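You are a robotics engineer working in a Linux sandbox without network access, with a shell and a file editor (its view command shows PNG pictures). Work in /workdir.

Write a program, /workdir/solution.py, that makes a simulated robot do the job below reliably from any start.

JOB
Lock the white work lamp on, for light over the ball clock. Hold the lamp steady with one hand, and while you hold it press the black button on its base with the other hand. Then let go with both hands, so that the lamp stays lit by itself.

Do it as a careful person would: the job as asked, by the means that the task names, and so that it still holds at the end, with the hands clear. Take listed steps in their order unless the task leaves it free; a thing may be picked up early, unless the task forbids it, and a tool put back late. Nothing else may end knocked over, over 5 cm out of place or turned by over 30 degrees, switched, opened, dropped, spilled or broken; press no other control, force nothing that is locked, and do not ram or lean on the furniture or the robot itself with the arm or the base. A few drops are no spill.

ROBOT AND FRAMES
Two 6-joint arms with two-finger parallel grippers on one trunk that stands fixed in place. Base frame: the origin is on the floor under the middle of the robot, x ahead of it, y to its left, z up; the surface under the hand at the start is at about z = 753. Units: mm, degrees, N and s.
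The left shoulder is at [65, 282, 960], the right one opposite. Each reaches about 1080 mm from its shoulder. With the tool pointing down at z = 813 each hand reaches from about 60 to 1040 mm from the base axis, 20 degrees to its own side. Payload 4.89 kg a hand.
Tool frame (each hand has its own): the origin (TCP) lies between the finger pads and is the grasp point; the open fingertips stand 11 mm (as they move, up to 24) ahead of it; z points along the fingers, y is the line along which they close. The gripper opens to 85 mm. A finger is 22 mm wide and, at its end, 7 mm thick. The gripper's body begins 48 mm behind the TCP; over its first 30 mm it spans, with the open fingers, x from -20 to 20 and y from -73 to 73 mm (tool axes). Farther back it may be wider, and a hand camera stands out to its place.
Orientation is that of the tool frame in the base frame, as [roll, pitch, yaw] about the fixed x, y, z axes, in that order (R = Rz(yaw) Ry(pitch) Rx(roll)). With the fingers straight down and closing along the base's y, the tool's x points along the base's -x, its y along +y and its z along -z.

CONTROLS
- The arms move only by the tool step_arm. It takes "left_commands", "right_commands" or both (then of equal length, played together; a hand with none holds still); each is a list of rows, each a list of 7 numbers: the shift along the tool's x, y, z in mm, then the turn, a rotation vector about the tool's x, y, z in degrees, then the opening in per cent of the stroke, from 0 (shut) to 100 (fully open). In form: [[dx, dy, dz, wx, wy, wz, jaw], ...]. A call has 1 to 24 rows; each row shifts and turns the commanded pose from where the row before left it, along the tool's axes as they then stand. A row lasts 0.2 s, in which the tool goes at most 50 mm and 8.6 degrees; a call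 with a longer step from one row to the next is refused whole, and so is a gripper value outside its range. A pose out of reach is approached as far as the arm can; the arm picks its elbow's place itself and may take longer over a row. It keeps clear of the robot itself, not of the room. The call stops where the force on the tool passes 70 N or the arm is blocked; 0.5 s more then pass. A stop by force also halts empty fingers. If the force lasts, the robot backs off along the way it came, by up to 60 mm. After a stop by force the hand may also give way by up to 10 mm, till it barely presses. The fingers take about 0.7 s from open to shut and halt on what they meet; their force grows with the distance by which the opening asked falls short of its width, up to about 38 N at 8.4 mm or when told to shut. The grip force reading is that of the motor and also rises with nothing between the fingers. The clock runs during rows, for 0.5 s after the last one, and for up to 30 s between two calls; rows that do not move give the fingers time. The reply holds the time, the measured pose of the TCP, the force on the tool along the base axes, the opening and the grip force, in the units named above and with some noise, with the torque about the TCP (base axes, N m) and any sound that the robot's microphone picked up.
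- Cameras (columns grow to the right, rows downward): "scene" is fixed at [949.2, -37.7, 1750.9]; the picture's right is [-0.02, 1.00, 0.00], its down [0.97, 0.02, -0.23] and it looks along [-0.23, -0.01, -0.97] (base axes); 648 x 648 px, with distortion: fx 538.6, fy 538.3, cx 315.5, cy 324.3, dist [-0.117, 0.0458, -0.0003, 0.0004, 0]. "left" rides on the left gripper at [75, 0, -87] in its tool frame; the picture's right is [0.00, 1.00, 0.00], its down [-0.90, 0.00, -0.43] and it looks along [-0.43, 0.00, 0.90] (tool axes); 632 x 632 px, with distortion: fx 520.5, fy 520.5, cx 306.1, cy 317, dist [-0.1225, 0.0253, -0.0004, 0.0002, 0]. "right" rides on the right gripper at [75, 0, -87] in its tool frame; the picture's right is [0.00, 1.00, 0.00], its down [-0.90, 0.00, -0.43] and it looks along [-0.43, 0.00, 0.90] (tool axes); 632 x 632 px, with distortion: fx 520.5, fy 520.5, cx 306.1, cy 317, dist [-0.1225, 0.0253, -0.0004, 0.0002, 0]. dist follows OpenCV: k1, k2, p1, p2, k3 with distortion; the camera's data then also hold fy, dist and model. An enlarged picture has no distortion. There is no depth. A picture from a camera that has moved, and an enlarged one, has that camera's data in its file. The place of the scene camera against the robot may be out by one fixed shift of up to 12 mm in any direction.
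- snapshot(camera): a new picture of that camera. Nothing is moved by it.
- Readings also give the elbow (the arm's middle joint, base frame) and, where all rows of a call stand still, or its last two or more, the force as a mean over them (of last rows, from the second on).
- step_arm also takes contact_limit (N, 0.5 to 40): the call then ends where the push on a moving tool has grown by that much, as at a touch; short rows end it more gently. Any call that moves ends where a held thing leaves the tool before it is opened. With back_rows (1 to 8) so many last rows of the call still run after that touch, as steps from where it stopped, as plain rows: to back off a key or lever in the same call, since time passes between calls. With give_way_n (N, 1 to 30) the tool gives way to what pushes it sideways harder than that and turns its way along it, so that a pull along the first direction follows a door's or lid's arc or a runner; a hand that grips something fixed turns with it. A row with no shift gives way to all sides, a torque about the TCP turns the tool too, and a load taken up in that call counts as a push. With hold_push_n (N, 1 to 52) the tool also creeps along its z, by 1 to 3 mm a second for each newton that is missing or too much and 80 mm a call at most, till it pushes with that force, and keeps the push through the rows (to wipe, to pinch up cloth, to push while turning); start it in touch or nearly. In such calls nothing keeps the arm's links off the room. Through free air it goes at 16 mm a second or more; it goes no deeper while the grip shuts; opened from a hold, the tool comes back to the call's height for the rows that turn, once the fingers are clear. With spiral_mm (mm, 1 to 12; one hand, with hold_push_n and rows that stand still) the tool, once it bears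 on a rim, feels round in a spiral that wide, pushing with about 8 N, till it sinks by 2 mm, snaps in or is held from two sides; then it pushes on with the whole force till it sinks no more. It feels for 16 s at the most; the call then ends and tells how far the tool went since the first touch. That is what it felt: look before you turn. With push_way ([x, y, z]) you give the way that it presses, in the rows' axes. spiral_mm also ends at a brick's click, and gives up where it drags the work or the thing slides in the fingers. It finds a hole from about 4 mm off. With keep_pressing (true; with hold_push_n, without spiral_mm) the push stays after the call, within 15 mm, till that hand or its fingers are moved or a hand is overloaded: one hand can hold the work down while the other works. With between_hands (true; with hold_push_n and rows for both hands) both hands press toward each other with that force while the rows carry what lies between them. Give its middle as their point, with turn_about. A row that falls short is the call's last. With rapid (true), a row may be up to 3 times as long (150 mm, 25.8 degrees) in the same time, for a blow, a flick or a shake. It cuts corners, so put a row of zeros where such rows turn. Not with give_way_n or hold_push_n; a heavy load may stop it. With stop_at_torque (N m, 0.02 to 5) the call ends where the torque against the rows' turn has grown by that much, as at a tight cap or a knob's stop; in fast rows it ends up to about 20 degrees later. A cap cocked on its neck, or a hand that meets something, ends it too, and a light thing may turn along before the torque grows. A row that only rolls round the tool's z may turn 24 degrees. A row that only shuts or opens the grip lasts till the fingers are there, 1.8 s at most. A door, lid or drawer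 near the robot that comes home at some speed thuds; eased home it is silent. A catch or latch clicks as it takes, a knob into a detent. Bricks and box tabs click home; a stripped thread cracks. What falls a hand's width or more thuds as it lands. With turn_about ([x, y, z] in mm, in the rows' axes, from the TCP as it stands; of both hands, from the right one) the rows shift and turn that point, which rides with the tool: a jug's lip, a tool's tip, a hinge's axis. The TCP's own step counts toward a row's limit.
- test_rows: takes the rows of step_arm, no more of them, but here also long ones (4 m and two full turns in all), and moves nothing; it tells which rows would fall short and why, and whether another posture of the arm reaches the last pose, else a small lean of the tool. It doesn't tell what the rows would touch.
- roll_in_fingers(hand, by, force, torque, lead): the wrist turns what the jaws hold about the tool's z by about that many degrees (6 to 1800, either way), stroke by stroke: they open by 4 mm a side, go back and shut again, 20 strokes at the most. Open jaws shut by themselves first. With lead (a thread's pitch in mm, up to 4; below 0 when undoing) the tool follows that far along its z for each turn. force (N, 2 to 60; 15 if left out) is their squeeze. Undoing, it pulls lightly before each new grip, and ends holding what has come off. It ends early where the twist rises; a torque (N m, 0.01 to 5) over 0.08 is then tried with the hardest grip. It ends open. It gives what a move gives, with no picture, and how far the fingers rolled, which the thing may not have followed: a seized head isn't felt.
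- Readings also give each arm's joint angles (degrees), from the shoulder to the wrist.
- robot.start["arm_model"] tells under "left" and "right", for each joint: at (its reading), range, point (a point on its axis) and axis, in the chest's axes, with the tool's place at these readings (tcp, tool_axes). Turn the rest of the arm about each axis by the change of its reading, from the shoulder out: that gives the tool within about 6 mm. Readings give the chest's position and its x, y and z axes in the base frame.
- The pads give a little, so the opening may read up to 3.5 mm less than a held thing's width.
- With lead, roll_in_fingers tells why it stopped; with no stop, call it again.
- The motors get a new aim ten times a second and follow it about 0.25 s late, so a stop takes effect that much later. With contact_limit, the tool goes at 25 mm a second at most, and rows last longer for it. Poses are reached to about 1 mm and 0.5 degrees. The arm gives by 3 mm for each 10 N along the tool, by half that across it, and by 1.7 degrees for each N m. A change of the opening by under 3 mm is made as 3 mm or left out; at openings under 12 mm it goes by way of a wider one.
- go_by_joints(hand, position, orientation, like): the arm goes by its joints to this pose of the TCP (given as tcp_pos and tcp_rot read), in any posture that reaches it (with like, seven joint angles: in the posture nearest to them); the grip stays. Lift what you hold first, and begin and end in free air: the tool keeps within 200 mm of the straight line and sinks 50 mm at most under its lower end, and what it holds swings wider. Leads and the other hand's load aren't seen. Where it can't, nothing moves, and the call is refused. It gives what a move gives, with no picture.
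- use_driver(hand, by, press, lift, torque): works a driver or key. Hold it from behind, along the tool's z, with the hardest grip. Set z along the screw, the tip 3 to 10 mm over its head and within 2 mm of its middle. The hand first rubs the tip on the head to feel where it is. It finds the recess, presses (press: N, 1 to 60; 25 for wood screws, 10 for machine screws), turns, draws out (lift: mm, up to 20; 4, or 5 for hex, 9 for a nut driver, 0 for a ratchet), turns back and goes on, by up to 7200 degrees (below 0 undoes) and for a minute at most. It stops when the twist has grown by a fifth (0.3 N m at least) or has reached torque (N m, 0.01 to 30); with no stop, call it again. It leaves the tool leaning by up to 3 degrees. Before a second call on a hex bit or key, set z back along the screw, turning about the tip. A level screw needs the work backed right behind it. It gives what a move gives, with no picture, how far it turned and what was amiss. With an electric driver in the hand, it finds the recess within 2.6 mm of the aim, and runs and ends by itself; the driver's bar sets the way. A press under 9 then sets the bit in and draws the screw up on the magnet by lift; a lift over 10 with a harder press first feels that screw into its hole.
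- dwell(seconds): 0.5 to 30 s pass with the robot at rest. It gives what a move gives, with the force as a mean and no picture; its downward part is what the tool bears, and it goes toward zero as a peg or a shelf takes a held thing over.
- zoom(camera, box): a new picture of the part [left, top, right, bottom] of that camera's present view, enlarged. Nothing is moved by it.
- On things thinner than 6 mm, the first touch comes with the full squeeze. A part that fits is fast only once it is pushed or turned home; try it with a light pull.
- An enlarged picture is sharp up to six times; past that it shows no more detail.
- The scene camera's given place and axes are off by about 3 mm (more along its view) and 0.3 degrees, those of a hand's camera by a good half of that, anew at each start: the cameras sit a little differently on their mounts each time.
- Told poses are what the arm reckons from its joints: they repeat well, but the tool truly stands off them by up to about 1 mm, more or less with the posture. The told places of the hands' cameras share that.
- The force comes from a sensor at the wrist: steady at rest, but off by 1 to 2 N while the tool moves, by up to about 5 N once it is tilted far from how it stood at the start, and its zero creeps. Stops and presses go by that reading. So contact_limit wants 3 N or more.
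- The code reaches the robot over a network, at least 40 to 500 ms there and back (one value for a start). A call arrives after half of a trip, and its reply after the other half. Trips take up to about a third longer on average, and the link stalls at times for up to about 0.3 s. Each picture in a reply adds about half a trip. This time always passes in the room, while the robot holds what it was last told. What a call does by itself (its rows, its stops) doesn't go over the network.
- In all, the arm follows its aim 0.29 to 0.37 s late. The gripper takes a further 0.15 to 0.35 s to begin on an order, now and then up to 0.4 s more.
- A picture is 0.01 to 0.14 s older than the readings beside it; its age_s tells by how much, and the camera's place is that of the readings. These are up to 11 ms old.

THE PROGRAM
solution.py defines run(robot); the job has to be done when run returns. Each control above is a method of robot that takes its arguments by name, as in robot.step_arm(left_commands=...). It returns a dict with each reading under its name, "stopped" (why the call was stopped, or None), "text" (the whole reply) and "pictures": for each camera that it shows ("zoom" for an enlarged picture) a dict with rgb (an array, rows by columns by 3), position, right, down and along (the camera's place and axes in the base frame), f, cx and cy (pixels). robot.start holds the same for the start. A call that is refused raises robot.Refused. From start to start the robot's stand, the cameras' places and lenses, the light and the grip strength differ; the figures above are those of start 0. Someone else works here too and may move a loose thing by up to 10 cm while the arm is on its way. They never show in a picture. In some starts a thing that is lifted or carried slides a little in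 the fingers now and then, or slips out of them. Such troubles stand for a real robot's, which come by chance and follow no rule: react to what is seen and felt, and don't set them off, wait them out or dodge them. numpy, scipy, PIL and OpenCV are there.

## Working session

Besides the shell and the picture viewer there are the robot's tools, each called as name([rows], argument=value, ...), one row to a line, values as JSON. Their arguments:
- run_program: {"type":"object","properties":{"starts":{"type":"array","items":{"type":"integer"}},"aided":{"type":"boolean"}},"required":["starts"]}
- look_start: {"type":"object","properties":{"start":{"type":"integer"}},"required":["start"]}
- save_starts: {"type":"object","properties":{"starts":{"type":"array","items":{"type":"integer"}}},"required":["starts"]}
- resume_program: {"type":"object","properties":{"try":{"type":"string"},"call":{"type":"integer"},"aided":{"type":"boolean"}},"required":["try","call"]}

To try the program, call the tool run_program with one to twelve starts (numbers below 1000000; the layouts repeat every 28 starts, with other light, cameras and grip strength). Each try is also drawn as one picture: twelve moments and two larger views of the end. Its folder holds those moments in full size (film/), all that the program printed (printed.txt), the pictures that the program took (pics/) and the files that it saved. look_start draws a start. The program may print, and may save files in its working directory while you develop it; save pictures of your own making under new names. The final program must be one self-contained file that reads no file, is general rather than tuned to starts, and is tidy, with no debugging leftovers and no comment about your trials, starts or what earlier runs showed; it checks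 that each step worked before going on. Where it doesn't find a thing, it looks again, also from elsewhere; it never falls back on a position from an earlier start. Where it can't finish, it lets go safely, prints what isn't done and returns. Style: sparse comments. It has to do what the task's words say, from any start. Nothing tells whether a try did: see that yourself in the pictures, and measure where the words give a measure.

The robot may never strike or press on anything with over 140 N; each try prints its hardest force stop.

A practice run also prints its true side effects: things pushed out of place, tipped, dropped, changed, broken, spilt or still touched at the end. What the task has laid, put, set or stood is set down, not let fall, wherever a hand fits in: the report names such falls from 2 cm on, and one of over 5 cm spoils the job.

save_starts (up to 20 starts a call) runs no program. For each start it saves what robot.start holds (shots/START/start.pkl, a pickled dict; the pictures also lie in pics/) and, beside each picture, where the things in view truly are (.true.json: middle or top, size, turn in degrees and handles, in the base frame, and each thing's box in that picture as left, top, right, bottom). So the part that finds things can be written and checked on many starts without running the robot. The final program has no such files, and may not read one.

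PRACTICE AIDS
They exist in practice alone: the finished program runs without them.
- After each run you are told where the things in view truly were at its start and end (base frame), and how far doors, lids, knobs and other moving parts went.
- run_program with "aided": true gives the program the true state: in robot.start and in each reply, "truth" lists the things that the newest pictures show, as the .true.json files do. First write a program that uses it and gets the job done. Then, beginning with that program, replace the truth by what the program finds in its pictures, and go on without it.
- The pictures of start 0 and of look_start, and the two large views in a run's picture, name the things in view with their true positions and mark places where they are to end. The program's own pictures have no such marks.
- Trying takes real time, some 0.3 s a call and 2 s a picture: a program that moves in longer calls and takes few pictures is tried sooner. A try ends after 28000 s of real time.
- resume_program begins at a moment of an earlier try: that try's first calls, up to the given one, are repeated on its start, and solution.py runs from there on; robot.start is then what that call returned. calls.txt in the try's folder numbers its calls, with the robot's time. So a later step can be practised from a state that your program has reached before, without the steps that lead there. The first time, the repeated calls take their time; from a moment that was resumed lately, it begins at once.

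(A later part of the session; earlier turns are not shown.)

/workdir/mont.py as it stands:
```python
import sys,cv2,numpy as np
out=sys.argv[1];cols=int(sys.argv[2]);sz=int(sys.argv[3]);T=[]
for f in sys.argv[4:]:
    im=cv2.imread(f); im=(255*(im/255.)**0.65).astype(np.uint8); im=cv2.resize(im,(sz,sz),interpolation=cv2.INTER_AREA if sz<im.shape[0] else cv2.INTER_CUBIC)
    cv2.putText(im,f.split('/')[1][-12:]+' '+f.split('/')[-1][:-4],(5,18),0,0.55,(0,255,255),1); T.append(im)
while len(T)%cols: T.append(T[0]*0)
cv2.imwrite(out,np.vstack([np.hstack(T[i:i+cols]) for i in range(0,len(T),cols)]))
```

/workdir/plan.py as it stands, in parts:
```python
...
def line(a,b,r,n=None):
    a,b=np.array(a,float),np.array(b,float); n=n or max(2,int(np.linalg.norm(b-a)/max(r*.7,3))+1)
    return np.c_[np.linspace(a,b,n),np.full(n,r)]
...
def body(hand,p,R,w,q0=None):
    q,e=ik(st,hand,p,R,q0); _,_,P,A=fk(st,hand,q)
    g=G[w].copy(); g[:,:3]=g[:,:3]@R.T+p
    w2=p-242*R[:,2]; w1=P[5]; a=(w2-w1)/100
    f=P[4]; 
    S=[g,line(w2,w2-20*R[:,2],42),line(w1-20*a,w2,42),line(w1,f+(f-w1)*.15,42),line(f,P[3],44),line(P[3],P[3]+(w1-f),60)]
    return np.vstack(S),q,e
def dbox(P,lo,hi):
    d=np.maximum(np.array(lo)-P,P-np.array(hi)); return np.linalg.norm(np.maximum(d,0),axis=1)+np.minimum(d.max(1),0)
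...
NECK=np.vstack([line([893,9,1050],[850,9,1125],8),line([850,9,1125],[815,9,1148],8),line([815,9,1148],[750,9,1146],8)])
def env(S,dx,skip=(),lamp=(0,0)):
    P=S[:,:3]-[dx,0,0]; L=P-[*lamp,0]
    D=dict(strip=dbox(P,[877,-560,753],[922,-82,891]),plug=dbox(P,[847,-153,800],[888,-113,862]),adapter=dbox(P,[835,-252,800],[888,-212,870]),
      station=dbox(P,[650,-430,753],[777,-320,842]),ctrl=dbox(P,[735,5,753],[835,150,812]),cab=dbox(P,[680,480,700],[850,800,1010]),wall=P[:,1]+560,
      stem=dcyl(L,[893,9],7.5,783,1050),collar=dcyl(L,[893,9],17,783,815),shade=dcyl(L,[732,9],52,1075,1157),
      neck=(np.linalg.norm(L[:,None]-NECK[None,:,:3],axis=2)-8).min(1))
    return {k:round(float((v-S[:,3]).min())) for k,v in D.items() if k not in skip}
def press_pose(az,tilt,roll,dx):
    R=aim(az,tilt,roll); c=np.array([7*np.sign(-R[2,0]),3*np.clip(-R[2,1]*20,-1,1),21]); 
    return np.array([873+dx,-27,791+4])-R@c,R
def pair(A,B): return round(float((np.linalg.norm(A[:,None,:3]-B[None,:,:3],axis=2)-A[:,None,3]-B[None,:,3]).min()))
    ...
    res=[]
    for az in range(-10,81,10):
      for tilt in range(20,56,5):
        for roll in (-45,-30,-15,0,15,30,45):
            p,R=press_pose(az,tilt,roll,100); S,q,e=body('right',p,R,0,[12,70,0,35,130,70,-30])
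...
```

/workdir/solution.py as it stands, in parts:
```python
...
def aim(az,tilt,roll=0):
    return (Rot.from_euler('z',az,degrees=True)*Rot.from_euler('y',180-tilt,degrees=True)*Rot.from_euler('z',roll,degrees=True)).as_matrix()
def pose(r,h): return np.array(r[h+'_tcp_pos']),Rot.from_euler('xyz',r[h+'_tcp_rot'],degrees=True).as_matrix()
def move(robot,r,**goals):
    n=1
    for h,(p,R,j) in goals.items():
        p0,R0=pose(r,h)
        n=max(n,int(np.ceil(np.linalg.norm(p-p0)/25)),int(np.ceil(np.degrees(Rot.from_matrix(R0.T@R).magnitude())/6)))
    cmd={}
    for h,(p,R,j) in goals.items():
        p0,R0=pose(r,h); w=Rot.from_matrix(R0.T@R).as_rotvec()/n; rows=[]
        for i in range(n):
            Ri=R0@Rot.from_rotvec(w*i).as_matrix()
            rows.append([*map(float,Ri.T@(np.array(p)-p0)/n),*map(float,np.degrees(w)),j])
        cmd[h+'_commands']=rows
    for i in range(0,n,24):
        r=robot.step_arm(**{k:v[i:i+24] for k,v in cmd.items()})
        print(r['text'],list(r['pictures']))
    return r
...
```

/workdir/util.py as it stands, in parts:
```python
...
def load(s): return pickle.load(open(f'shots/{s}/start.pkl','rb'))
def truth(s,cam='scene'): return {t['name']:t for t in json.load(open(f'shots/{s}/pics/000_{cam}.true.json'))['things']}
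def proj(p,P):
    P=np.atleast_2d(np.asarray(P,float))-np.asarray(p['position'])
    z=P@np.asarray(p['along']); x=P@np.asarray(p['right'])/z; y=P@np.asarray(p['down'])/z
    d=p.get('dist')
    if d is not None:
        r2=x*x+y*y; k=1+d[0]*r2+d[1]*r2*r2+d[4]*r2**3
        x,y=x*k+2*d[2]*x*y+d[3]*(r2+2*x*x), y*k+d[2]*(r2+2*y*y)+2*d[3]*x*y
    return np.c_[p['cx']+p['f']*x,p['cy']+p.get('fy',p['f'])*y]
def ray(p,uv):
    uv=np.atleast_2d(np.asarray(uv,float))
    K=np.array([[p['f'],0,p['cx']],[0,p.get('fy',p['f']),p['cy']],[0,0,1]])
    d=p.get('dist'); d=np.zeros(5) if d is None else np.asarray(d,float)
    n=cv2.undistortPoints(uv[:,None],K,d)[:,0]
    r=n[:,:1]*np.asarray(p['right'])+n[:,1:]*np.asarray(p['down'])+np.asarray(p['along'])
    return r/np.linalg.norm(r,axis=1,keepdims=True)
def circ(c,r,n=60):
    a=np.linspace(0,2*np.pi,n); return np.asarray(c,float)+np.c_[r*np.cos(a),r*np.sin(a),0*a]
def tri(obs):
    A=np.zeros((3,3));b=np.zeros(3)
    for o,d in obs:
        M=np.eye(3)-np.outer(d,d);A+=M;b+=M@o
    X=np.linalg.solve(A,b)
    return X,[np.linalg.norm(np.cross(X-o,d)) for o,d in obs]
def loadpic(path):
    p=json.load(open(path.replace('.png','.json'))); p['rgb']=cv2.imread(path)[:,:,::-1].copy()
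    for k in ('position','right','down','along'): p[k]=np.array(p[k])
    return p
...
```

View /workdir/v/a.png

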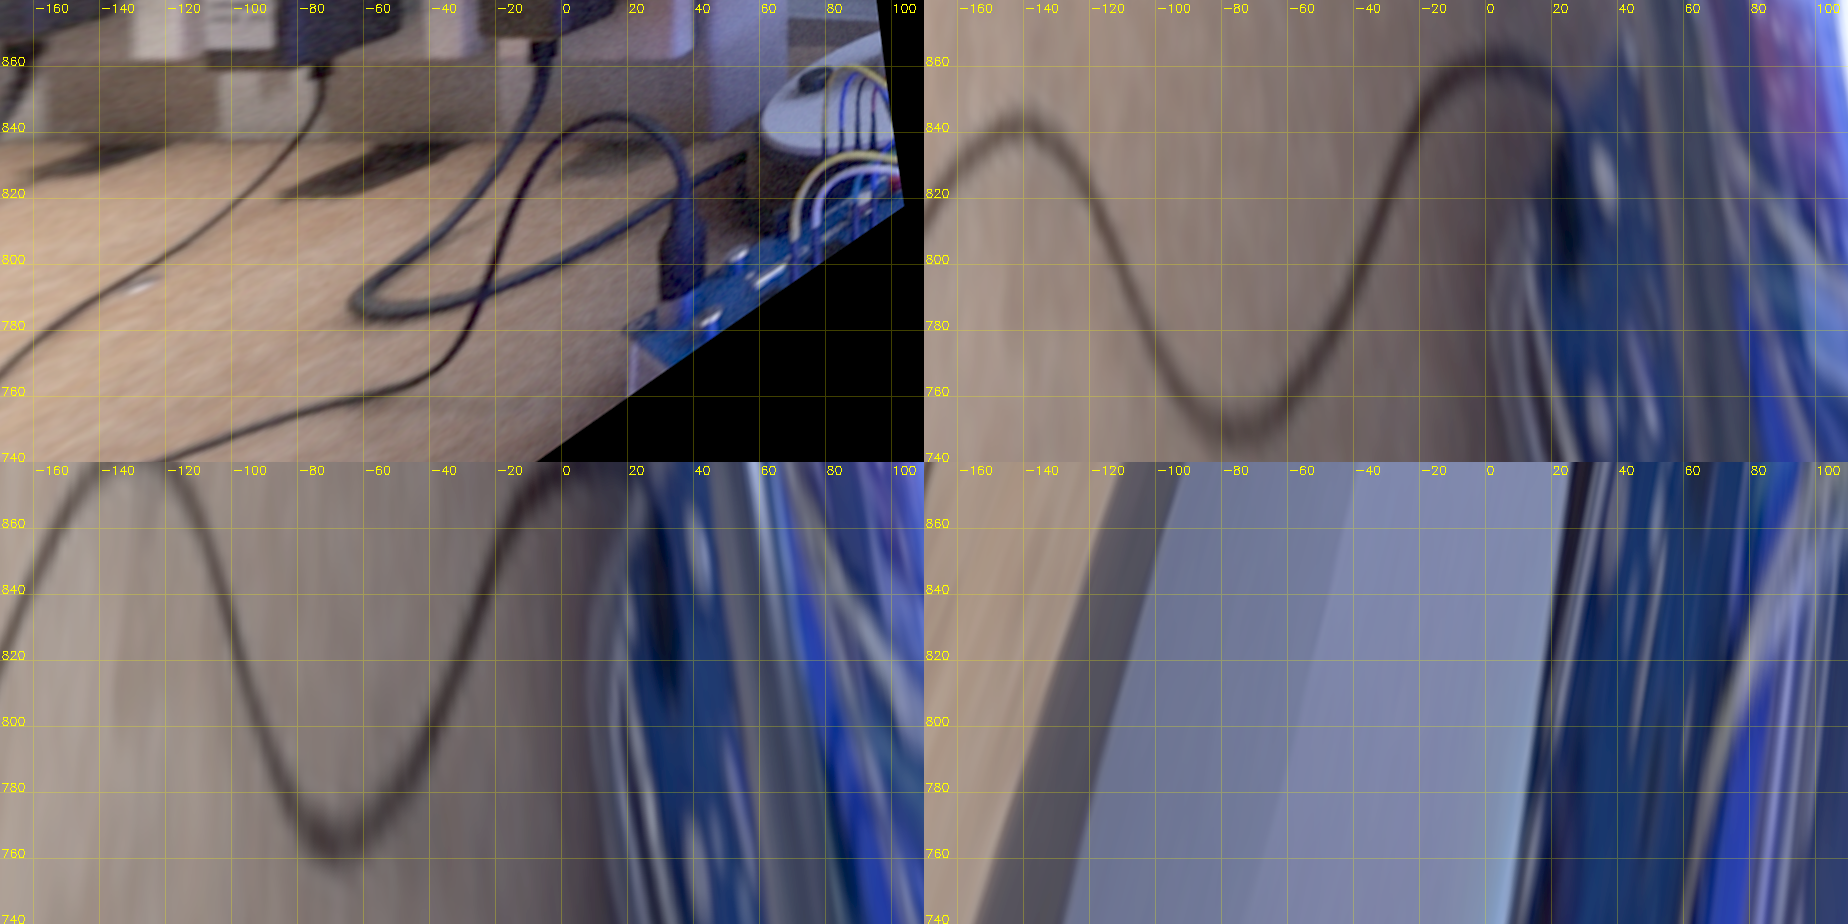

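```bash
cd /workdir; python - <<'E'
import re
s=open('plan.py').read()
s=s.replace("ctrl=dbox(P,[735,5,753],[835,150,812])","ctrl=dbox((P-[782,56,0])@Rot.from_euler('z',22,degrees=True).as_matrix(),[-40,-38,753],[40,38,785]),wires=dbox(P,[750,35,753],[812,170,835]),cord=(np.linalg.norm(P[:,None]-CORD[None,:,:3],axis=2)-2).min(1)")
s=s.replace("def env(","_c=[(36,790),(36,820),(30,838),(15,845),(-3,838),(-15,815),(-25,785),(-38,767),(-70,757)]\nCORD=np.vstack([line([765,*a],[765,*b],2) for a,b in zip(_c,_c[1:])])\ndef env(")
s=s.replace("range(-10,81,10)","range(0,41,5)").replace("range(20,56,5)","range(35,56,5)").replace("(-45,-30,-15,0,15,30,45)","(0,10,20,30,40,50,60,75,90)")
open('plan.py','w').write(s)
E
python plan.py; python - <<'E'
from plan import *
for rp in [(20,45,0),(20,45,30)]:
  p,R=press_pose(*rp,100); SR,q,e=body('right',p,R,0,[12,70,0,35,130,70,-30]); print(rp,env(SR,100))
  res=[]
  for az in range(-80,-29,10):
    for tilt in (50,60,70,80):
      for z in (900,930,960,990):
        R=aim(az,tilt); p=np.array([993,9,z])-4*R[:,2]
        S,q,e=body('left',p,R,14,[9,68,0,44,167,60,-20])
        if e>1: continue
        d=env(S,100,('stem',)); d['right']=pair(S,SR); res.append((min(d.values()),az,tilt,z,q.round().tolist(),{k:v for k,v in d.items() if v<70}))
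  res.sort(key=lambda x:-x[0])
  for r in res[:12]: print(r)
E
```

```text
(23, 10, 40, 90, 49, {'strip': 30, 'plug': 28, 'wires': 29, 'cord': 23, 'stem': 27, 'shade': 26})
(21, 15, 40, 90, 50, {'strip': 28, 'plug': 22, 'wires': 30, 'cord': 21, 'stem': 26, 'shade': 33})
(18, 10, 40, 0, 47, {'strip': 23, 'plug': 18, 'wires': 22, 'cord': 22, 'stem': 18, 'shade': 21})
(18, 10, 45, 0, 51, {'strip': 27, 'plug': 18, 'wires': 19, 'cord': 20, 'stem': 19, 'shade': 41})
(17, 0, 40, 75, 46, {'strip': 36, 'plug': 41, 'wires': 17, 'cord': 19, 'stem': 22, 'shade': 18})
(17, 20, 35, 90, 46, {'strip': 22, 'plug': 17, 'wires': 37, 'cord': 28, 'stem': 25, 'shade': 23})
(17, 20, 40, 90, 50, {'strip': 27, 'plug': 17, 'wires': 32, 'cord': 19, 'stem': 26, 'shade': 40})
(16, 10, 45, 90, 52, {'strip': 31, 'plug': 29, 'wires': 22, 'cord': 16, 'stem': 27})
(16, 15, 50, 10, 54, {'strip': 30, 'plug': 18, 'ctrl': 42, 'wires': 23, 'cord': 16, 'stem': 19})
(15, 5, 40, 90, 48, {'strip': 32, 'plug': 34, 'wires': 29, 'cord': 15, 'stem': 27, 'shade': 22})
(15, 10, 50, 0, 53, {'strip': 31, 'plug': 21, 'ctrl': 44, 'wires': 15, 'cord': 18, 'stem': 20})
(15, 15, 35, 90, 45, {'strip': 28, 'plug': 22, 'wires': 36, 'cord': 31, 'stem': 25, 'shade': 15})
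(15, 15, 45, 10, 52, {'strip': 27, 'plug': 15, 'wires': 25, 'cord': 17, 'stem': 18})
(15, 15, 55, 10, 56, {'strip': 33, 'plug': 21, 'ctrl': 38, 'wires': 20, 'cord': 15, 'stem': 20})
(15, 20, 55, 20, 56, {'strip': 29, 'plug': 17, 'station': 29, 'ctrl': 39, 'wires': 31, 'cord': 15, 'stem': 22})
(14, 5, 40, 0, 46, {'strip': 27, 'plug': 23, 'wires': 19, 'cord': 14, 'stem': 18, 'shade': 18})
(14, 15, 40, 10, 48, {'strip': 23, 'plug': 14, 'wires': 27, 'cord': 19, 'stem': 17, 'shade': 25})
(14, 15, 45, 90, 53, {'strip': 36, 'plug': 28, 'wires': 23, 'cord': 14, 'stem': 21})
(14, 15, 50, 0, 54, {'strip': 27, 'plug': 14, 'wires': 21, 'cord': 20, 'stem': 20})
(14, 15, 55, 0, 56, {'strip': 30, 'plug': 17, 'wires': 20, 'cord': 14, 'stem': 21})
(14, 20, 50, 20, 55, {'strip': 27, 'plug': 14, 'station': 44, 'ctrl': 43, 'wires': 32, 'cord': 16, 'stem': 21})
(14, 20, 55, 10, 56, {'strip': 28, 'plug': 14, 'station': 30, 'wires': 26, 'cord': 19, 'stem': 21})
(14, 25, 55, 30, 57, {'strip': 26, 'plug': 14, 'station': 14, 'ctrl': 41, 'wires': 41, 'cord': 16, 'stem': 23})
(13, 5, 40, 75, 47, {'strip': 34, 'plug': 35, 'wires': 17, 'cord': 13, 'stem': 24, 'shade': 20})
(13, 15, 35, 75, 45, {'strip': 19, 'plug': 22, 'wires': 26, 'cord': 14, 'stem': 19, 'shade': 13})
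(13, 15, 40, 0, 48, {'strip': 19, 'plug': 13, 'wires': 26, 'cord': 30, 'stem': 18, 'shade': 26})
(13, 15, 45, 0, 52, {'strip': 23, 'plug': 13, 'wires': 23, 'cord': 26, 'stem': 19})
(13, 20, 35, 75, 45, {'strip': 14, 'plug': 19, 'wires': 29, 'cord': 13, 'stem': 20, 'shade': 21})
(13, 30, 45, 50, 53, {'strip': 16, 'plug': 14, 'station': 44, 'cord': 13, 'stem': 24})
(13, 30, 50, 50, 55, {'strip': 23, 'plug': 15, 'station': 21, 'cord': 13, 'stem': 25})
(20, 45, 0) {'strip': 19, 'plug': 8, 'adapter': 103, 'station': 61, 'ctrl': 58, 'wires': 28, 'cord': 23, 'cab': 463, 'wall': 186, 'stem': 20, 'collar': 10, 'shade': 53, 'neck': 131}
(51, -80, 70, 960, [3.0, 88.0, 0.0, 0.0, 120.0, 24.0, -56.0], {'cab': 51, 'neck': 51, 'right': 51})
(51, -70, 70, 960, [4.0, 78.0, 0.0, 24.0, 150.0, 31.0, -38.0], {'wires': 69, 'cab': 61, 'neck': 51, 'right': 52})
(51, -60, 70, 960, [5.0, 73.0, 0.0, 35.0, 166.0, 40.0, -26.0], {'wires': 63, 'neck': 51, 'right': 53})
(50, -50, 70, 960, [7.0, 70.0, 0.0, 42.0, 176.0, 50.0, -18.0], {'wires': 61, 'shade': 58, 'neck': 50, 'right': 54})
(42, -40, 70, 960, [10.0, 68.0, 0.0, 47.0, 182.0, 62.0, -11.0], {'wires': 61, 'shade': 42, 'neck': 49, 'right': 44})
(40, -50, 60, 930, [8.0, 69.0, 0.0, 42.0, 163.0, 55.0, -24.0], {'wires': 53, 'shade': 59, 'neck': 44, 'right': 40})
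(40, -40, 80, 960, [9.0, 74.0, 0.0, 43.0, 195.0, 60.0, -6.0], {'wires': 40, 'cord': 64, 'shade': 52, 'neck': 63, 'right': 40})
(39, -60, 60, 930, [6.0, 71.0, 0.0, 36.0, 153.0, 46.0, -34.0], {'wires': 55, 'neck': 44, 'right': 39})
(38, -80, 70, 930, [3.0, 89.0, 0.0, 2.0, 123.0, 24.0, -56.0], {'wires': 57, 'cab': 51, 'neck': 62, 'right': 38})
(38, -70, 50, 900, [7.0, 76.0, 0.0, 21.0, 125.0, 47.0, -52.0], {'strip': 67, 'wires': 54, 'collar': 65, 'neck': 49, 'right': 38})
(38, -70, 60, 930, [5.0, 75.0, 0.0, 26.0, 138.0, 38.0, -47.0], {'wires': 61, 'neck': 44, 'right': 38})
(38, -70, 70, 930, [4.0, 80.0, 0.0, 24.0, 152.0, 31.0, -38.0], {'wires': 43, 'cab': 61, 'neck': 62, 'right': 38})
(20, 45, 30) {'strip': 26, 'plug': 17, 'adapter': 103, 'station': 61, 'ctrl': 43, 'wires': 39, 'cord': 11, 'cab': 464, 'wall': 186, 'stem': 21, 'collar': 12, 'shade': 53, 'neck': 137}
(51, -80, 70, 960, [3.0, 88.0, 0.0, 0.0, 120.0, 24.0, -56.0], {'cab': 51, 'neck': 51, 'right': 61})
(51, -70, 70, 960, [4.0, 78.0, 0.0, 24.0, 150.0, 31.0, -38.0], {'wires': 69, 'cab': 61, 'neck': 51, 'right': 61})
(51, -60, 70, 960, [5.0, 73.0, 0.0, 35.0, 166.0, 40.0, -26.0], {'wires': 63, 'neck': 51, 'right': 61})
(50, -50, 70, 960, [7.0, 70.0, 0.0, 42.0, 176.0, 50.0, -18.0], {'wires': 61, 'shade': 58, 'neck': 50, 'right': 62})
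(48, -80, 70, 930, [3.0, 89.0, 0.0, 2.0, 123.0, 24.0, -56.0], {'wires': 57, 'cab': 51, 'neck': 62, 'right': 48})
(44, -70, 60, 930, [5.0, 75.0, 0.0, 26.0, 138.0, 38.0, -47.0], {'wires': 61, 'neck': 44, 'right': 48})
(44, -60, 60, 930, [6.0, 71.0, 0.0, 36.0, 153.0, 46.0, -34.0], {'wires': 55, 'neck': 44, 'right': 46})
(44, -50, 60, 930, [8.0, 69.0, 0.0, 42.0, 163.0, 55.0, -24.0], {'wires': 53, 'shade': 59, 'neck': 44, 'right': 44})
(43, -70, 70, 930, [4.0, 80.0, 0.0, 24.0, 152.0, 31.0, -38.0], {'wires': 43, 'cab': 61, 'neck': 62, 'right': 46})
(42, -40, 70, 960, [10.0, 68.0, 0.0, 47.0, 182.0, 62.0, -11.0], {'wires': 61, 'shade': 42, 'neck': 49, 'right': 55})
(40, -40, 80, 960, [9.0, 74.0, 0.0, 43.0, 195.0, 60.0, -6.0], {'wires': 40, 'cord': 64, 'shade': 52, 'neck': 63, 'right': 47})
(38, -40, 60, 930, [10.0, 67.0, 0.0, 46.0, 170.0, 64.0, -16.0], {'wires': 53, 'shade': 38, 'neck': 44, 'right': 42})
```

```bash
cd /workdir; cp solution.py explore1.py; python - <<'E'
s=open('explore1.py').read()
s=s[:s.index('def run')].replace("print(r['text'],list(r['pictures']))","show(r)").replace("def move(robot,r,**goals):","def move(robot,r,step=25,kw={},**goals):").replace("/25)","/step)").replace("robot.step_arm(**","robot.step_arm(**kw,**")
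s+='''
def show(r):
    print(r['clock'],r['stopped'],*[(r[h+'_tcp_pos'],r[h+'_force'],r[h+'_gripper_width'],r[h+'_grasp_force']) for h in ('left','right')],[l for l in r['text'].split('\\n') if not l.startswith(('left','right','chest','clock'))],[k for k in r if not k.startswith(('left','right','chest','clock'))])
def run(robot):
    r=robot.start
    T={t['name']:t for t in r['truth']}
    b=np.array(T['work lamp button']['handles'][0]); B=b+[20,36,-10]
    L0=aim(-55,28); R0=aim(35,25)
    r=move(robot,r,left=(B+[-130,190,230],L0,100),right=(B+[-190,-170,220],R0,0))
    for c in ('left','right','scene'): robot.snapshot(camera=c)
    L=aim(-55,70); R=aim(10,42)
    g=B+[0,0,170]-5*L[:,2]; p=b-R@[9,0,23]
    r=move(robot,r,left=(g-200*L[:,2],L,100),right=(p-120*R[:,2]+[0,-80,0],R,0))
    r=move(robot,r,left=(g-90*L[:,2],L,100),right=(p-80*R[:,2]+[0,0,10],R,0))
    for c in ('left','right','scene'): robot.snapshot(camera=c)
    r=move(robot,r,step=10,kw=dict(contact_limit=5),left=(g,L,100))
    robot.snapshot(camera='left')
    r=robot.step_arm(left_commands=[[0,0,0,0,0,0,25]]*3); show(r)
    robot.snapshot(camera='left')
    r=robot.step_arm(left_commands=[[0,0,0,0,0,0,0]]*5); show(r)
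    for c in ('left','right','scene'): robot.snapshot(camera=c)
    r=move(robot,r,step=10,kw=dict(contact_limit=5),right=(p+[0,0,10],R,0))
    for c in ('left','right','scene'): robot.snapshot(camera=c)
    f0=r['right_force'][2]
    for k in range(16):
        r=robot.step_arm(right_commands=[[*map(float,R.T@[0,0,-3 if k<2 else -1]),0,0,0,0]]+[[0]*7]*2); show(r)
        print([ (t['centre'],t.get('now'),t.get('tilt')) for t in r['truth'] if t['name'].startswith('work lamp')])
        if r['right_force'][2]-f0>12: break
    for c in ('left','right','scene'): robot.snapshot(camera=c)
    r=move(robot,r,step=5,right=(p+[0,0,10],R,0))
    r=move(robot,r,right=(p-80*R[:,2]+[0,0,10],R,0))
    for c in ('left','right','scene'): robot.snapshot(camera=c)
    r=robot.step_arm(left_commands=[[0,0,0,0,0,0,100]]*5); show(r)
    r=move(robot,r,left=(g-200*L[:,2],L,100),right=(p-120*R[:,2]+[0,-80,0],R,0))
    r=move(robot,r,left=(B+[-130,190,230],L0,100),right=(B+[-190,-170,220],R0,0))
    for c in ('left','right','scene'): robot.snapshot(camera=c)
    show(robot.dwell(seconds=10))
    for c in ('left','right','scene'): robot.snapshot(camera=c)
'''
open('solution.py','w').write(s)
E
cat > pathchk.py <<'E'
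from plan import *
def sweep(hand,dx,ways,w,q0,skip=()):
    out=[]
    for (p0,R0),(p1,R1) in zip(ways,ways[1:]):
        m={}; emax=0
        for t in np.linspace(0,1,9):
            R=R0@Rot.from_rotvec(t*Rot.from_matrix(R0.T@R1).as_rotvec()).as_matrix()
            S,q0,e=body(hand,p0+(p1-p0)*t,R,w,q0); emax=max(e,emax)
            for k,v in env(S,dx,skip).items(): m[k]=min(m.get(k,999),v)
        out.append(({k:v for k,v in m.items() if v<45},round(emax)))
    return out
if __name__=='__main__':
  for s in (0,1):
    S=load(s); dx=truth(s)['work lamp']['centre'][0]-820
    B=np.array([893.+dx,9,783]); b=B+[-20,-36,10]
    L0=aim(-55,28); R0=aim(35,25);L=aim(-55,70); R=aim(10,42)
    g=B+[0,0,170]-5*L[:,2]; p=b-R@[9,0,23]
    print(s,'L',sweep('left',dx,[(np.array(S['left_tcp_pos']),aim(0,0)),(B+[-130,190,230],L0),(g-200*L[:,2],L),(g-90*L[:,2],L),(g,L)],85,None))
    print(s,'R',sweep('right',dx,[(np.array(S['right_tcp_pos']),aim(0,0)),(B+[-190,-170,220],R0),(p-120*R[:,2]+[0,-80,0],R),(p-80*R[:,2]+[0,0,10],R),(p+[0,0,10],R),(p,R)],0,None))
E
python pathchk.py
```

```text
0 L [({}, 0), ({}, 0), ({'cab': 17}, 0), ({'cab': 24, 'stem': 35}, 0)]
0 R [({}, 0), ({}, 0), ({'plug': 42, 'shade': 12}, 0), ({'strip': 25, 'plug': 22, 'wires': 29, 'cord': 25, 'stem': 19, 'collar': 10, 'shade': 10}, 0), ({'strip': 25, 'plug': 18, 'wires': 21, 'cord': 21, 'stem': 19, 'collar': 9, 'shade': 19}, 0)]
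1 L [({}, 0), ({}, 0), ({'cab': 17}, 0), ({'cab': 25, 'stem': 35}, 0)]
1 R [({}, 0), ({}, 0), ({'plug': 42, 'shade': 12}, 0), ({'strip': 25, 'plug': 22, 'wires': 29, 'cord': 25, 'stem': 19, 'collar': 10, 'shade': 10}, 0), ({'strip': 25, 'plug': 18, 'wires': 21, 'cord': 21, 'stem': 19, 'collar': 9, 'shade': 19}, 0)]
```

```bash
cd /workdir; python - <<'E'
from util import *
d='runs/003_start0/pics/'
p=loadpic(d+'013_left.png'); im=(255*(p['rgb'][:,:,::-1]/255.)**.6).astype(np.uint8); im=cv2.resize(im,None,fx=3,fy=3,interpolation=cv2.INTER_CUBIC)
for z,c in [(1065,(0,0,255)),(1075,(0,255,0)),(1085,(255,0,0))]:
    cv2.polylines(im,[((proj(p,circ([732,9,z],51))+.5)*3).astype(np.int32)],True,c,1)
a=im[1396:,1000:]
def obs(s,u,v):
    p=load(s)['pictures']['scene']; return p['position']-[truth(s)['work lamp']['centre'][0]-820,0,0],ray(p,(u,v))[0]
# cabinet: intersect top corners with the vertical through the foot corners
for u,v,U,V in [(330,225,310,103),(450,208,446,84)]:
    o,r=obs(6,u/1.4,v/1.4); F=o+r*(720-o[2])/r[2]; o,r=obs(6,U/1.4,V/1.4); print(F,tri([(o,r),(F,np.array([0,0,1.]))]))
cv2.imwrite('v/a.png',a)
E
```

```text
[691.84767516 534.06057187 720.        ] (array([ 694.14580192,  534.09386647, 1003.54938341]), [np.float64(2.298367933600253), np.float64(2.298367933600324)])
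[858.5122485  528.90054758 720.        ] (array([ 855.27661851,  529.53517319, 1003.12394166]), [np.float64(3.297279349343761), np.float64(3.297279349343698)])
```

View /workdir/v/a.png

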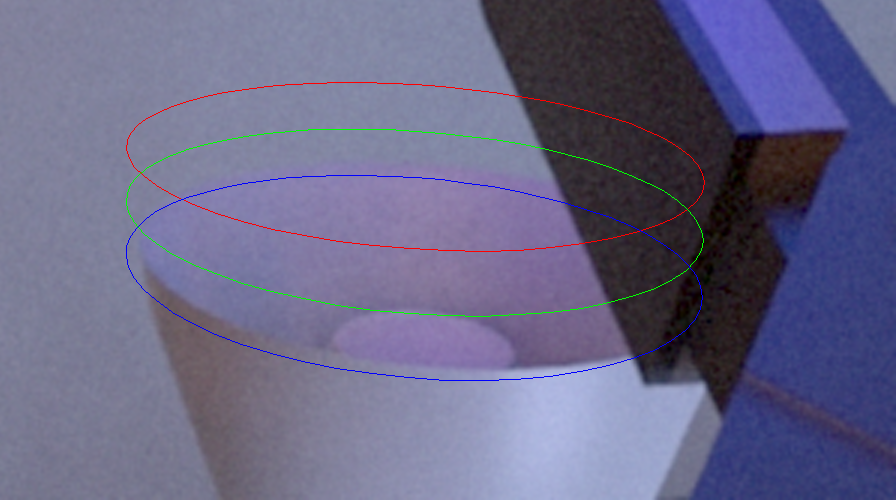

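```bash
cd /workdir; sed -i 's/\[680,480,700\],\[850,800,1010\]/[675,525,700],[862,800,1008]/; s/52,1075,1157/51,1082,1157/' plan.py; sed -i 's/aim(10,42)/aim(10,44)/' solution.py pathchk.py; python pathchk.py
```

```text
0 L [({}, 0), ({}, 0), ({}, 0), ({'stem': 35}, 0)]
0 R [({}, 0), ({}, 0), ({'plug': 43, 'shade': 27}, 0), ({'strip': 26, 'plug': 22, 'wires': 28, 'cord': 24, 'stem': 19, 'collar': 10, 'shade': 25}, 0), ({'strip': 26, 'plug': 18, 'wires': 20, 'cord': 20, 'stem': 19, 'collar': 9, 'shade': 33}, 0)]
1 L [({}, 0), ({}, 0), ({}, 0), ({'stem': 35}, 0)]
1 R [({}, 0), ({}, 0), ({'plug': 43, 'shade': 27}, 0), ({'strip': 26, 'plug': 22, 'wires': 28, 'cord': 24, 'stem': 19, 'collar': 10, 'shade': 25}, 0), ({'strip': 26, 'plug': 18, 'wires': 20, 'cord': 20, 'stem': 19, 'collar': 9, 'shade': 33}, 0)]
```

run_program(starts=[1], aided=true)

```text
start 1: the program ran to its end; ended at 76 s after 55 calls; force stops 0; side effects: none; picture: runs/004_start1/film.png
truly, at the start (base frame, mm): work lamp middle [920.0, 9.0, 955.0], turned -90.0 degrees; work lamp button middle [973.0, -27.0, 790.0], slid to -0.0 (shut 0.0, open 2.0); soldering iron middle [740.0, -265.0, 787.0], turned 0.0 degrees; green carrier board middle [645.0, -155.0, 757.0], turned -86.0 degrees; bare copper lead middle [705.0, -130.0, 754.0], turned -70.0 degrees; iron rest middle [750.0, -265.0, 775.0], turned -90.0 degrees; soldering iron cord middle [639.0, -386.0, 760.0]; brass wool pot middle [765.0, -185.0, 763.0], turned -90.0 degrees; soldering station switch middle [750.0, -411.0, 818.0], turned to -9.0 degrees (shut -9.0, open 9.0); temperature dial middle [748.0, -395.0, 779.0], turned to -70.0 degrees (shut -70.0, open 70.0); sleeve offcut middle [722.0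, -40.0, 757.0], turned -98.0 degrees; offcut tin middle [735.0, -45.0, 761.0], turned -84.0 degrees; sleeve offcut middle [735.0, -45.0, 757.0], turned -84.0 degrees; soldering station middle [815.0, -375.0, 797.0], turned -90.0 degrees; sleeve offcut middle [748.0, -50.0, 757.0], turned -70.0 degrees; charger's sprung contact middle [765.0, -452.0, 784.0], slid to -0.0 (shut 0.0, open 3.0)
truly, at the end (base frame, mm): work lamp middle [920.0, 9.0, 955.0], turned -90.0 degrees; work lamp button middle [973.0, -27.0, 790.0], slid to -0.0 (shut 0.0, open 2.0); teal jumper wire middle [878.0, 135.0, 802.0]; yellow jumper wire middle [871.0, 125.0, 803.0]; white jumper wire middle [872.0, 132.0, 797.0]; blue jumper wire middle [884.0, 125.0, 799.0]; work lamp plug middle [968.0, -133.0, 841.0], turned -90.0 degrees; clock mains adapter middle [963.0, -232.0, 841.0], turned -90.0 degrees; black jumper wire middle [887.0, 99.0, 797.0]; red jumper wire middle [891.0, 106.0, 793.0]; yellow jumper wire middle [887.0, 90.0, 799.0]; white jumper wire middle [896.0, 234.0, 776.0]; purple jumper wire middle [897.0, 230.0, 775.0]; clock cord middle [878.0, -114.0, 778.0]; blue enable wire controller plug middle [879.0, 79.0, 803.0], turned -158.0 degrees; blue jumper wire middle [888.0, 90.0, 796.0]
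truly, parts that move: work lamp button slides from 0 (shut) to 2 (open) mm: -0 at the start, -0 to 2 on the way, -0 at the end; soldering station switch turns from -9 (shut) to 9 (open) degrees: -9 at the start, -9 to -9 on the way, -9 at the end; temperature dial turns from -70 (shut) to 70 (open) degrees: -70 at the start, -70 to -70 on the way, -70 at the end; charger's sprung contact slides from 0 (shut) to 3 (open) mm: -0 at the start, -0 to -0 on the way, -0 at the end; clock socket switch turns from -9 (shut) to 9 (open) degrees: 9 at the start, 9 to 9 on the way, 9 at the end; minute button slides from 0 (shut) to 1 (open) mm: -0 at the start, -0 to -0 on the way, -0 at the end; hour button slides from 0 (shut) to 1 (open) mm: -0 at the start, -0 to -0 on the way, -0 at the end
0], None, 90)]
44.4 None ([990.1, 13.2, 954.4], [0.4, 1.0, -0.3], 12.9, 38.0) ([963.3, -28.4, 814.6], [0.4, -0.6, 8.7], 0.0, 27.5) [] ['stopped', 'text', 'truth', 'pictures']
[([920.0, 9.0, 955.0], None, 0), ([973.0, -27.0, 788.0], 2.0, None), ([927.0, -101.0, 766.0], None, None), ([968.0, -133.0, 841.0], None, 90)]
45.8 None ([990.1, 13.2, 954.4], [-0.7, 1.4, -0.2], 12.9, 37.8) ([963.3, -28.4, 814.6], [0.8, -0.5, 9.7], 0.0, 28.0) [] ['stopped', 'text', 'truth', 'pictures']
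[([920.0, 9.0, 955.0], None, 0), ([973.0, -27.0, 788.0], 2.0, None), ([927.0, -101.0, 766.0], None, None), ([968.0, -133.0, 841.0], None, 90)]
47.3 None ([990.1, 13.2, 954.4], [1.3, 0.8, -0.2], 12.9, 38.1) ([963.2, -28.4, 814.5], [0.1, -1.0, 11.4], 0.0, 28.1) [] ['stopped', 'text', 'truth', 'pictures']
[([920.0, 9.0, 955.0], None, 0), ([973.0, -27.0, 788.0], 2.0, None), ([927.0, -101.0, 766.0], None, None), ([968.0, -133.0, 841.0], None, 90)]
48.8 None ([990.1, 13.2, 954.4], [-0.5, 1.8, -0.6], 12.9, 38.0) ([963.2, -28.4, 814.5], [0.3, -0.9, 12.4], 0.0, 28.0) [] ['stopped', 'text', 'truth', 'pictures']
[([920.0, 9.0, 955.0], None, 0), ([973.0, -27.0, 788.0], 2.0, None), ([927.0, -101.0, 766.0], None, None), ([968.0, -133.0, 841.0], None, 90)]
50.2 None ([990.1, 13.2, 954.4], [1.5, 0.8, 0.0], 12.9, 37.7) ([963.2, -28.4, 814.4], [-0.6, -1.2, 14.2], 0.0, 27.7) [] ['stopped', 'text', 'truth', 'pictures']
[([920.0, 9.0, 955.0], None, 0), ([973.0, -27.0, 788.0], 2.0, None), ([927.0, -101.0, 766.0], None, None), ([968.0, -133.0, 841.0], None, 90)]
52.8 None ([990.1, 13.2, 954.4], [-2.1, 2.1, 0.3], 12.9, 37.5) ([963.9, -29.2, 817.1], [1.6, 0.1, 0.6], 0.0, 29.0) [] ['stopped', 'text', 'truth', 'pictures']
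54.5 None ([990.1, 13.2, 954.4], [-2.4, 2.3, -0.2], 12.9, 38.4) ([908.6, -37.7, 883.2], [1.0, 0.1, 1.2], 0.0, 28.5) [] ['stopped', 'text', 'truth', 'pictures']
58.3 None ([990.0, 13.1, 954.4], [-2.5, 0.3, -0.5], 85.0, 0.1) ([908.7, -37.5, 883.5], [1.0, 0.1, 1.2], 0.0, 28.7) [] ['stopped', 'text', 'truth', 'pictures']
60.8 None ([883.0, 167.2, 1023.7], [-2.4, 1.5, -1.2], 85.0, 0.0) ([881.6, -124.0, 902.2], [1.5, -0.1, 1.2], 0.0, 29.0) [] ['stopped', 'text', 'truth', 'pictures']
63.2 None ([862.0, 199.9, 1012.2], [-1.0, 0.2, 0.1], 85.0, 0.0) ([802.9, -160.4, 1002.7], [1.6, 0.1, 0.6], 0.0, 29.0) [] ['stopped', 'text', 'truth', 'pictures']
75.2 None ([862.2, 199.3, 1012.8], [-1.3, 0.7, 0.0], 85.0, 0.1) ([803.1, -160.5, 1003.0], [1.3, 0.0, 0.7], 0.0, 29.0) [] ['stopped', 'text', 'truth', 'pictures']
```

```bash
cd /workdir; cut -c1-210 runs/004_start1/printed.txt | sed "s/\['stopped', 'text', 'truth', 'pictures'\]//" | grep -v '^\[' ; grep '^\[' runs/004_start1/printed.txt | cut -c1-80; ls runs/004_start1/pics/*.png | xargs -n1 basename | tr '\n' ' '
```

```text
3.5 None ([863.4, 199.7, 1012.7], [-0.5, 0.8, 0.5], 85.0, 0.0) ([803.2, -160.4, 1002.0], [1.3, -0.5, 0.7], 0.0, 28.8) [] 
7.3 None ([882.7, 167.3, 1023.7], [-2.6, 1.2, -0.7], 85.0, 0.1) ([880.8, -122.9, 903.2], [1.5, -0.4, 1.0], 0.0, 28.9) [] 
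9.3 None ([941.5, 81.5, 986.0], [-2.5, 0.0, -0.1], 85.0, 0.0) ([908.8, -39.4, 882.9], [1.5, -0.3, 0.9], 0.0, 29.8) [] 
14.9 None ([990.0, 13.0, 954.1], [-2.6, 0.9, 0.2], 85.0, 0.0) ([909.1, -39.1, 882.8], [1.2, 0.0, 0.7], 0.0, 29.4) [] 
17.6 None ([990.0, 13.1, 954.4], [-2.8, 0.8, -0.1], 20.6, 0.1) ([909.1, -39.1, 882.8], [1.0, 0.0, 0.8], 0.0, 28.7) [] 
20.4 None ([990.2, 13.3, 954.4], [-1.7, 1.6, 0.6], 12.9, 37.6) ([909.1, -39.1, 882.7], [1.1, 0.1, 0.7], 0.0, 28.6) [] 
25.6 None ([990.2, 13.2, 954.4], [-0.4, 0.6, 0.7], 12.9, 38.1) ([963.5, -28.7, 825.7], [0.9, -0.2, 1.2], 0.0, 29.0) [] 
28.3 None ([990.2, 13.2, 954.4], [-1.9, 2.2, 0.0], 12.9, 37.5) ([963.5, -28.6, 822.9], [1.3, -0.4, 1.5], 0.0, 28.6) [] 
29.8 None ([990.2, 13.2, 954.4], [0.3, 0.8, -0.3], 12.9, 38.1) ([963.4, -28.5, 819.9], [1.6, -0.4, 1.3], 0.0, 29.1) [] 
31.2 None ([990.2, 13.2, 954.4], [-2.3, 2.6, -0.1], 12.9, 38.4) ([963.5, -28.5, 818.9], [1.8, -0.3, 1.1], 0.0, 28.8) [] 
32.7 None ([990.2, 13.2, 954.4], [-0.5, 0.7, 0.7], 12.9, 38.3) ([963.4, -28.5, 818.0], [1.6, 0.0, 1.4], 0.0, 28.7) [] 
34.1 None ([990.2, 13.2, 954.4], [0.1, 0.1, -0.5], 12.9, 38.3) ([963.5, -28.4, 817.1], [1.5, -0.4, 1.9], 0.0, 28.1) [] 
35.6 None ([990.2, 13.2, 954.4], [-1.6, 1.8, 0.5], 12.9, 38.1) ([963.2, -28.4, 816.6], [2.0, -0.1, 2.4], 0.0, 27.4) [] 
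37.1 None ([990.2, 13.2, 954.4], [0.5, 0.5, -0.5], 12.9, 37.5) ([963.5, -28.5, 815.9], [1.7, -0.1, 2.9], 0.0, 27.6) ['heard: click'] ['stopped', 'text', 'heard', 'truth', 'pictures']
38.5 None ([990.2, 13.2, 954.4], [-0.1, 1.0, 0.3], 12.9, 38.0) ([963.4, -28.4, 814.8], [1.3, -0.4, 4.4], 0.0, 28.3) [] 
40.0 None ([990.2, 13.2, 954.4], [-1.8, 2.3, -0.1], 12.9, 37.8) ([963.4, -28.4, 814.8], [2.4, -0.2, 5.0], 0.0, 28.5) [] 
41.5 None ([990.1, 13.2, 954.4], [0.1, 1.1, -0.1], 12.9, 37.8) ([963.3, -28.4, 814.7], [1.0, -0.3, 6.9], 0.0, 27.8) [] 
42.9 None ([990.1, 13.2, 954.4], [-1.7, 2.2, 0.0], 12.9, 38.1) ([963.3, -28.4, 814.6], [2.3, 0.0, 8.0], 0.0, 27.8) [] 
44.4 None ([990.1, 13.2, 954.4], [0.4, 1.0, -0.3], 12.9, 38.0) ([963.3, -28.4, 814.6], [0.4, -0.6, 8.7], 0.0, 27.5) [] 
45.8 None ([990.1, 13.2, 954.4], [-0.7, 1.4, -0.2], 12.9, 37.8) ([963.3, -28.4, 814.6], [0.8, -0.5, 9.7], 0.0, 28.0) [] 
47.3 None ([990.1, 13.2, 954.4], [1.3, 0.8, -0.2], 12.9, 38.1) ([963.2, -28.4, 814.5], [0.1, -1.0, 11.4], 0.0, 28.1) [] 
48.8 None ([990.1, 13.2, 954.4], [-0.5, 1.8, -0.6], 12.9, 38.0) ([963.2, -28.4, 814.5], [0.3, -0.9, 12.4], 0.0, 28.0) [] 
50.2 None ([990.1, 13.2, 954.4], [1.5, 0.8, 0.0], 12.9, 37.7) ([963.2, -28.4, 814.4], [-0.6, -1.2, 14.2], 0.0, 27.7) [] 
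52.8 None ([990.1, 13.2, 954.4], [-2.1, 2.1, 0.3], 12.9, 37.5) ([963.9, -29.2, 817.1], [1.6, 0.1, 0.6], 0.0, 29.0) [] 
54.5 None ([990.1, 13.2, 954.4], [-2.4, 2.3, -0.2], 12.9, 38.4) ([908.6, -37.7, 883.2], [1.0, 0.1, 1.2], 0.0, 28.5) [] 
58.3 None ([990.0, 13.1, 954.4], [-2.5, 0.3, -0.5], 85.0, 0.1) ([908.7, -37.5, 883.5], [1.0, 0.1, 1.2], 0.0, 28.7) [] 
60.8 None ([883.0, 167.2, 1023.7], [-2.4, 1.5, -1.2], 85.0, 0.0) ([881.6, -124.0, 902.2], [1.5, -0.1, 1.2], 0.0, 29.0) [] 
63.2 None ([862.0, 199.9, 1012.2], [-1.0, 0.2, 0.1], 85.0, 0.0) ([802.9, -160.4, 1002.7], [1.6, 0.1, 0.6], 0.0, 29.0) [] 
75.2 None ([862.2, 199.3, 1012.8], [-1.3, 0.7, 0.0], 85.0, 0.1) ([803.1, -160.5, 1003.0], [1.3, 0.0, 0.7], 0.0, 29.0) [] 
[([920.0, 9.0, 955.0], None, 0), ([973.0, -27.0, 790.0], -0.0, None), ([927.0, -
[([920.0, 9.0, 955.0], None, 0), ([973.0, -27.0, 790.0], -0.0, None), ([927.0, -
[([920.0, 9.0, 955.0], None, 0), ([973.0, -27.0, 790.0], -0.0, None), ([927.0, -
[([920.0, 9.0, 955.0], None, 0), ([973.0, -27.0, 790.0], -0.0, None), ([927.0, -
[([920.0, 9.0, 955.0], None, 0), ([973.0, -27.0, 790.0], -0.0, None), ([927.0, -
[([920.0, 9.0, 955.0], None, 0), ([973.0, -27.0, 789.0], 0.5, None), ([927.0, -1
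[([920.0, 9.0, 955.0], None, 0), ([973.0, -27.0, 789.0], 1.0, None), ([927.0, -1
[([920.0, 9.0, 955.0], None, 0), ([973.0, -27.0, 788.0], 2.0, None), ([927.0, -1
[([920.0, 9.0, 955.0], None, 0), ([973.0, -27.0, 788.0], 2.0, None), ([927.0, -1
[([920.0, 9.0, 955.0], None, 0), ([973.0, -27.0, 788.0], 2.0, None), ([927.0, -1
[([920.0, 9.0, 955.0], None, 0), ([973.0, -27.0, 788.0], 2.0, None), ([927.0, -1
[([920.0, 9.0, 955.0], None, 0), ([973.0, -27.0, 788.0], 2.0, None), ([927.0, -1
[([920.0, 9.0, 955.0], None, 0), ([973.0, -27.0, 788.0], 2.0, None), ([927.0, -1
[([920.0, 9.0, 955.0], None, 0), ([973.0, -27.0, 788.0], 2.0, None), ([927.0, -1
[([920.0, 9.0, 955.0], None, 0), ([973.0, -27.0, 788.0], 2.0, None), ([927.0, -1
[([920.0, 9.0, 955.0], None, 0), ([973.0, -27.0, 788.0], 2.0, None), ([927.0, -1
000_left.png 000_right.png 000_scene.png 002_left.png 003_right.png 004_scene.png 007_left.png 009_right.png 010_scene.png 012_left.png 015_left.png 017_left.png 018_right.png 019_scene.png 021_left.png 022_right.png 023_scene.png 044_left.png 045_right.png 046_scene.png 049_left.png 050_right.png 051_scene.png 056_left.png 057_right.png 058_scene.png 061_left.png 062_right.png 063_scene.png 
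```

View /workdir/runs/004_start1/film.png

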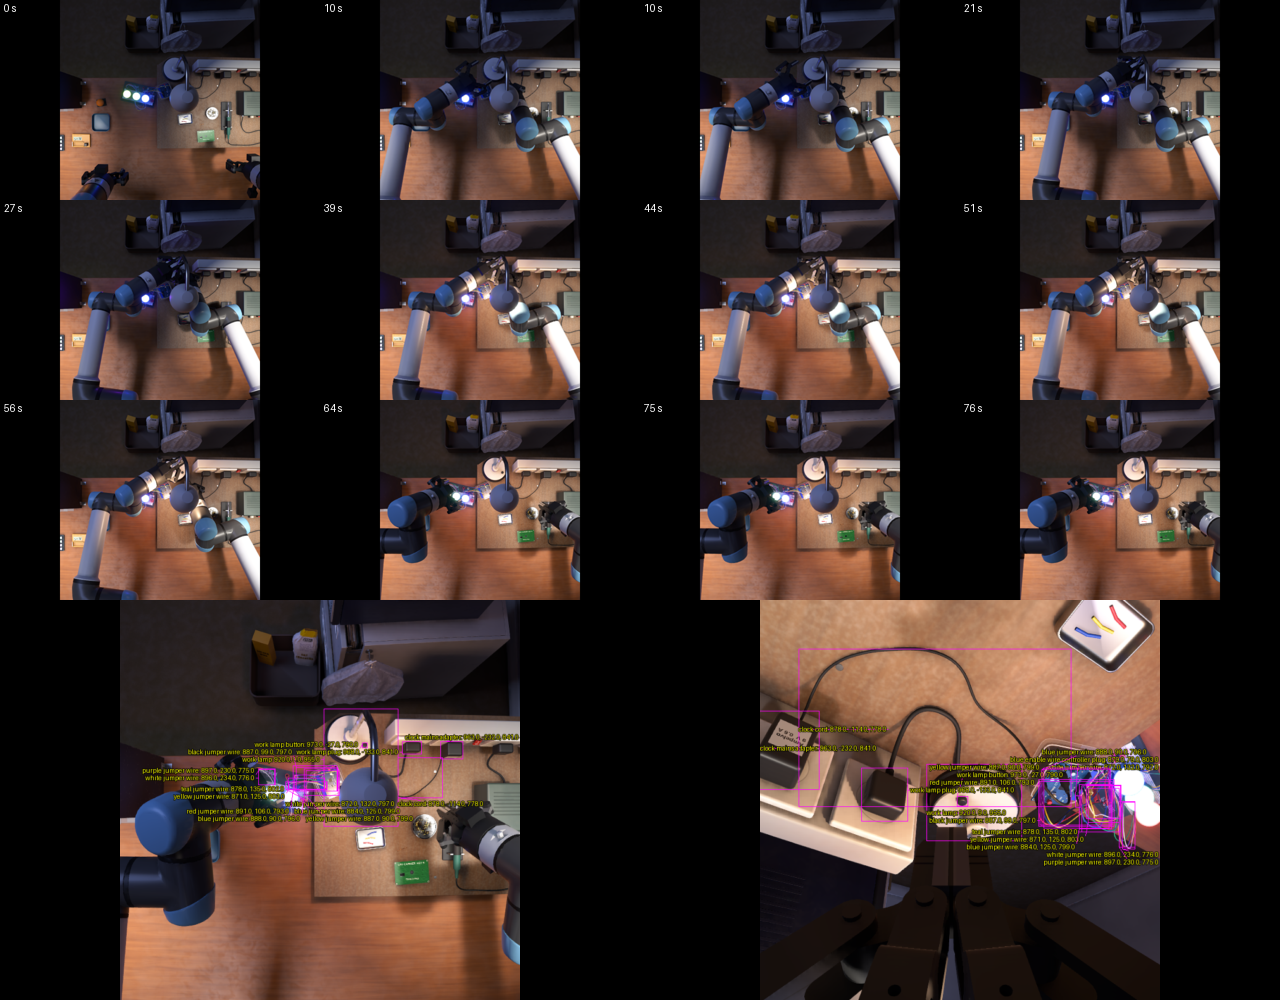

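```bash
cd /workdir; d=runs/004_start1/pics; python mont.py v/a.png 4 480 $d/002_left.png $d/003_right.png $d/007_left.png $d/009_right.png $d/012_left.png $d/015_left.png $d/022_right.png $d/045_right.png $d/050_right.png $d/049_left.png $d/056_left.png $d/057_right.png
```

```text
(no output)
```

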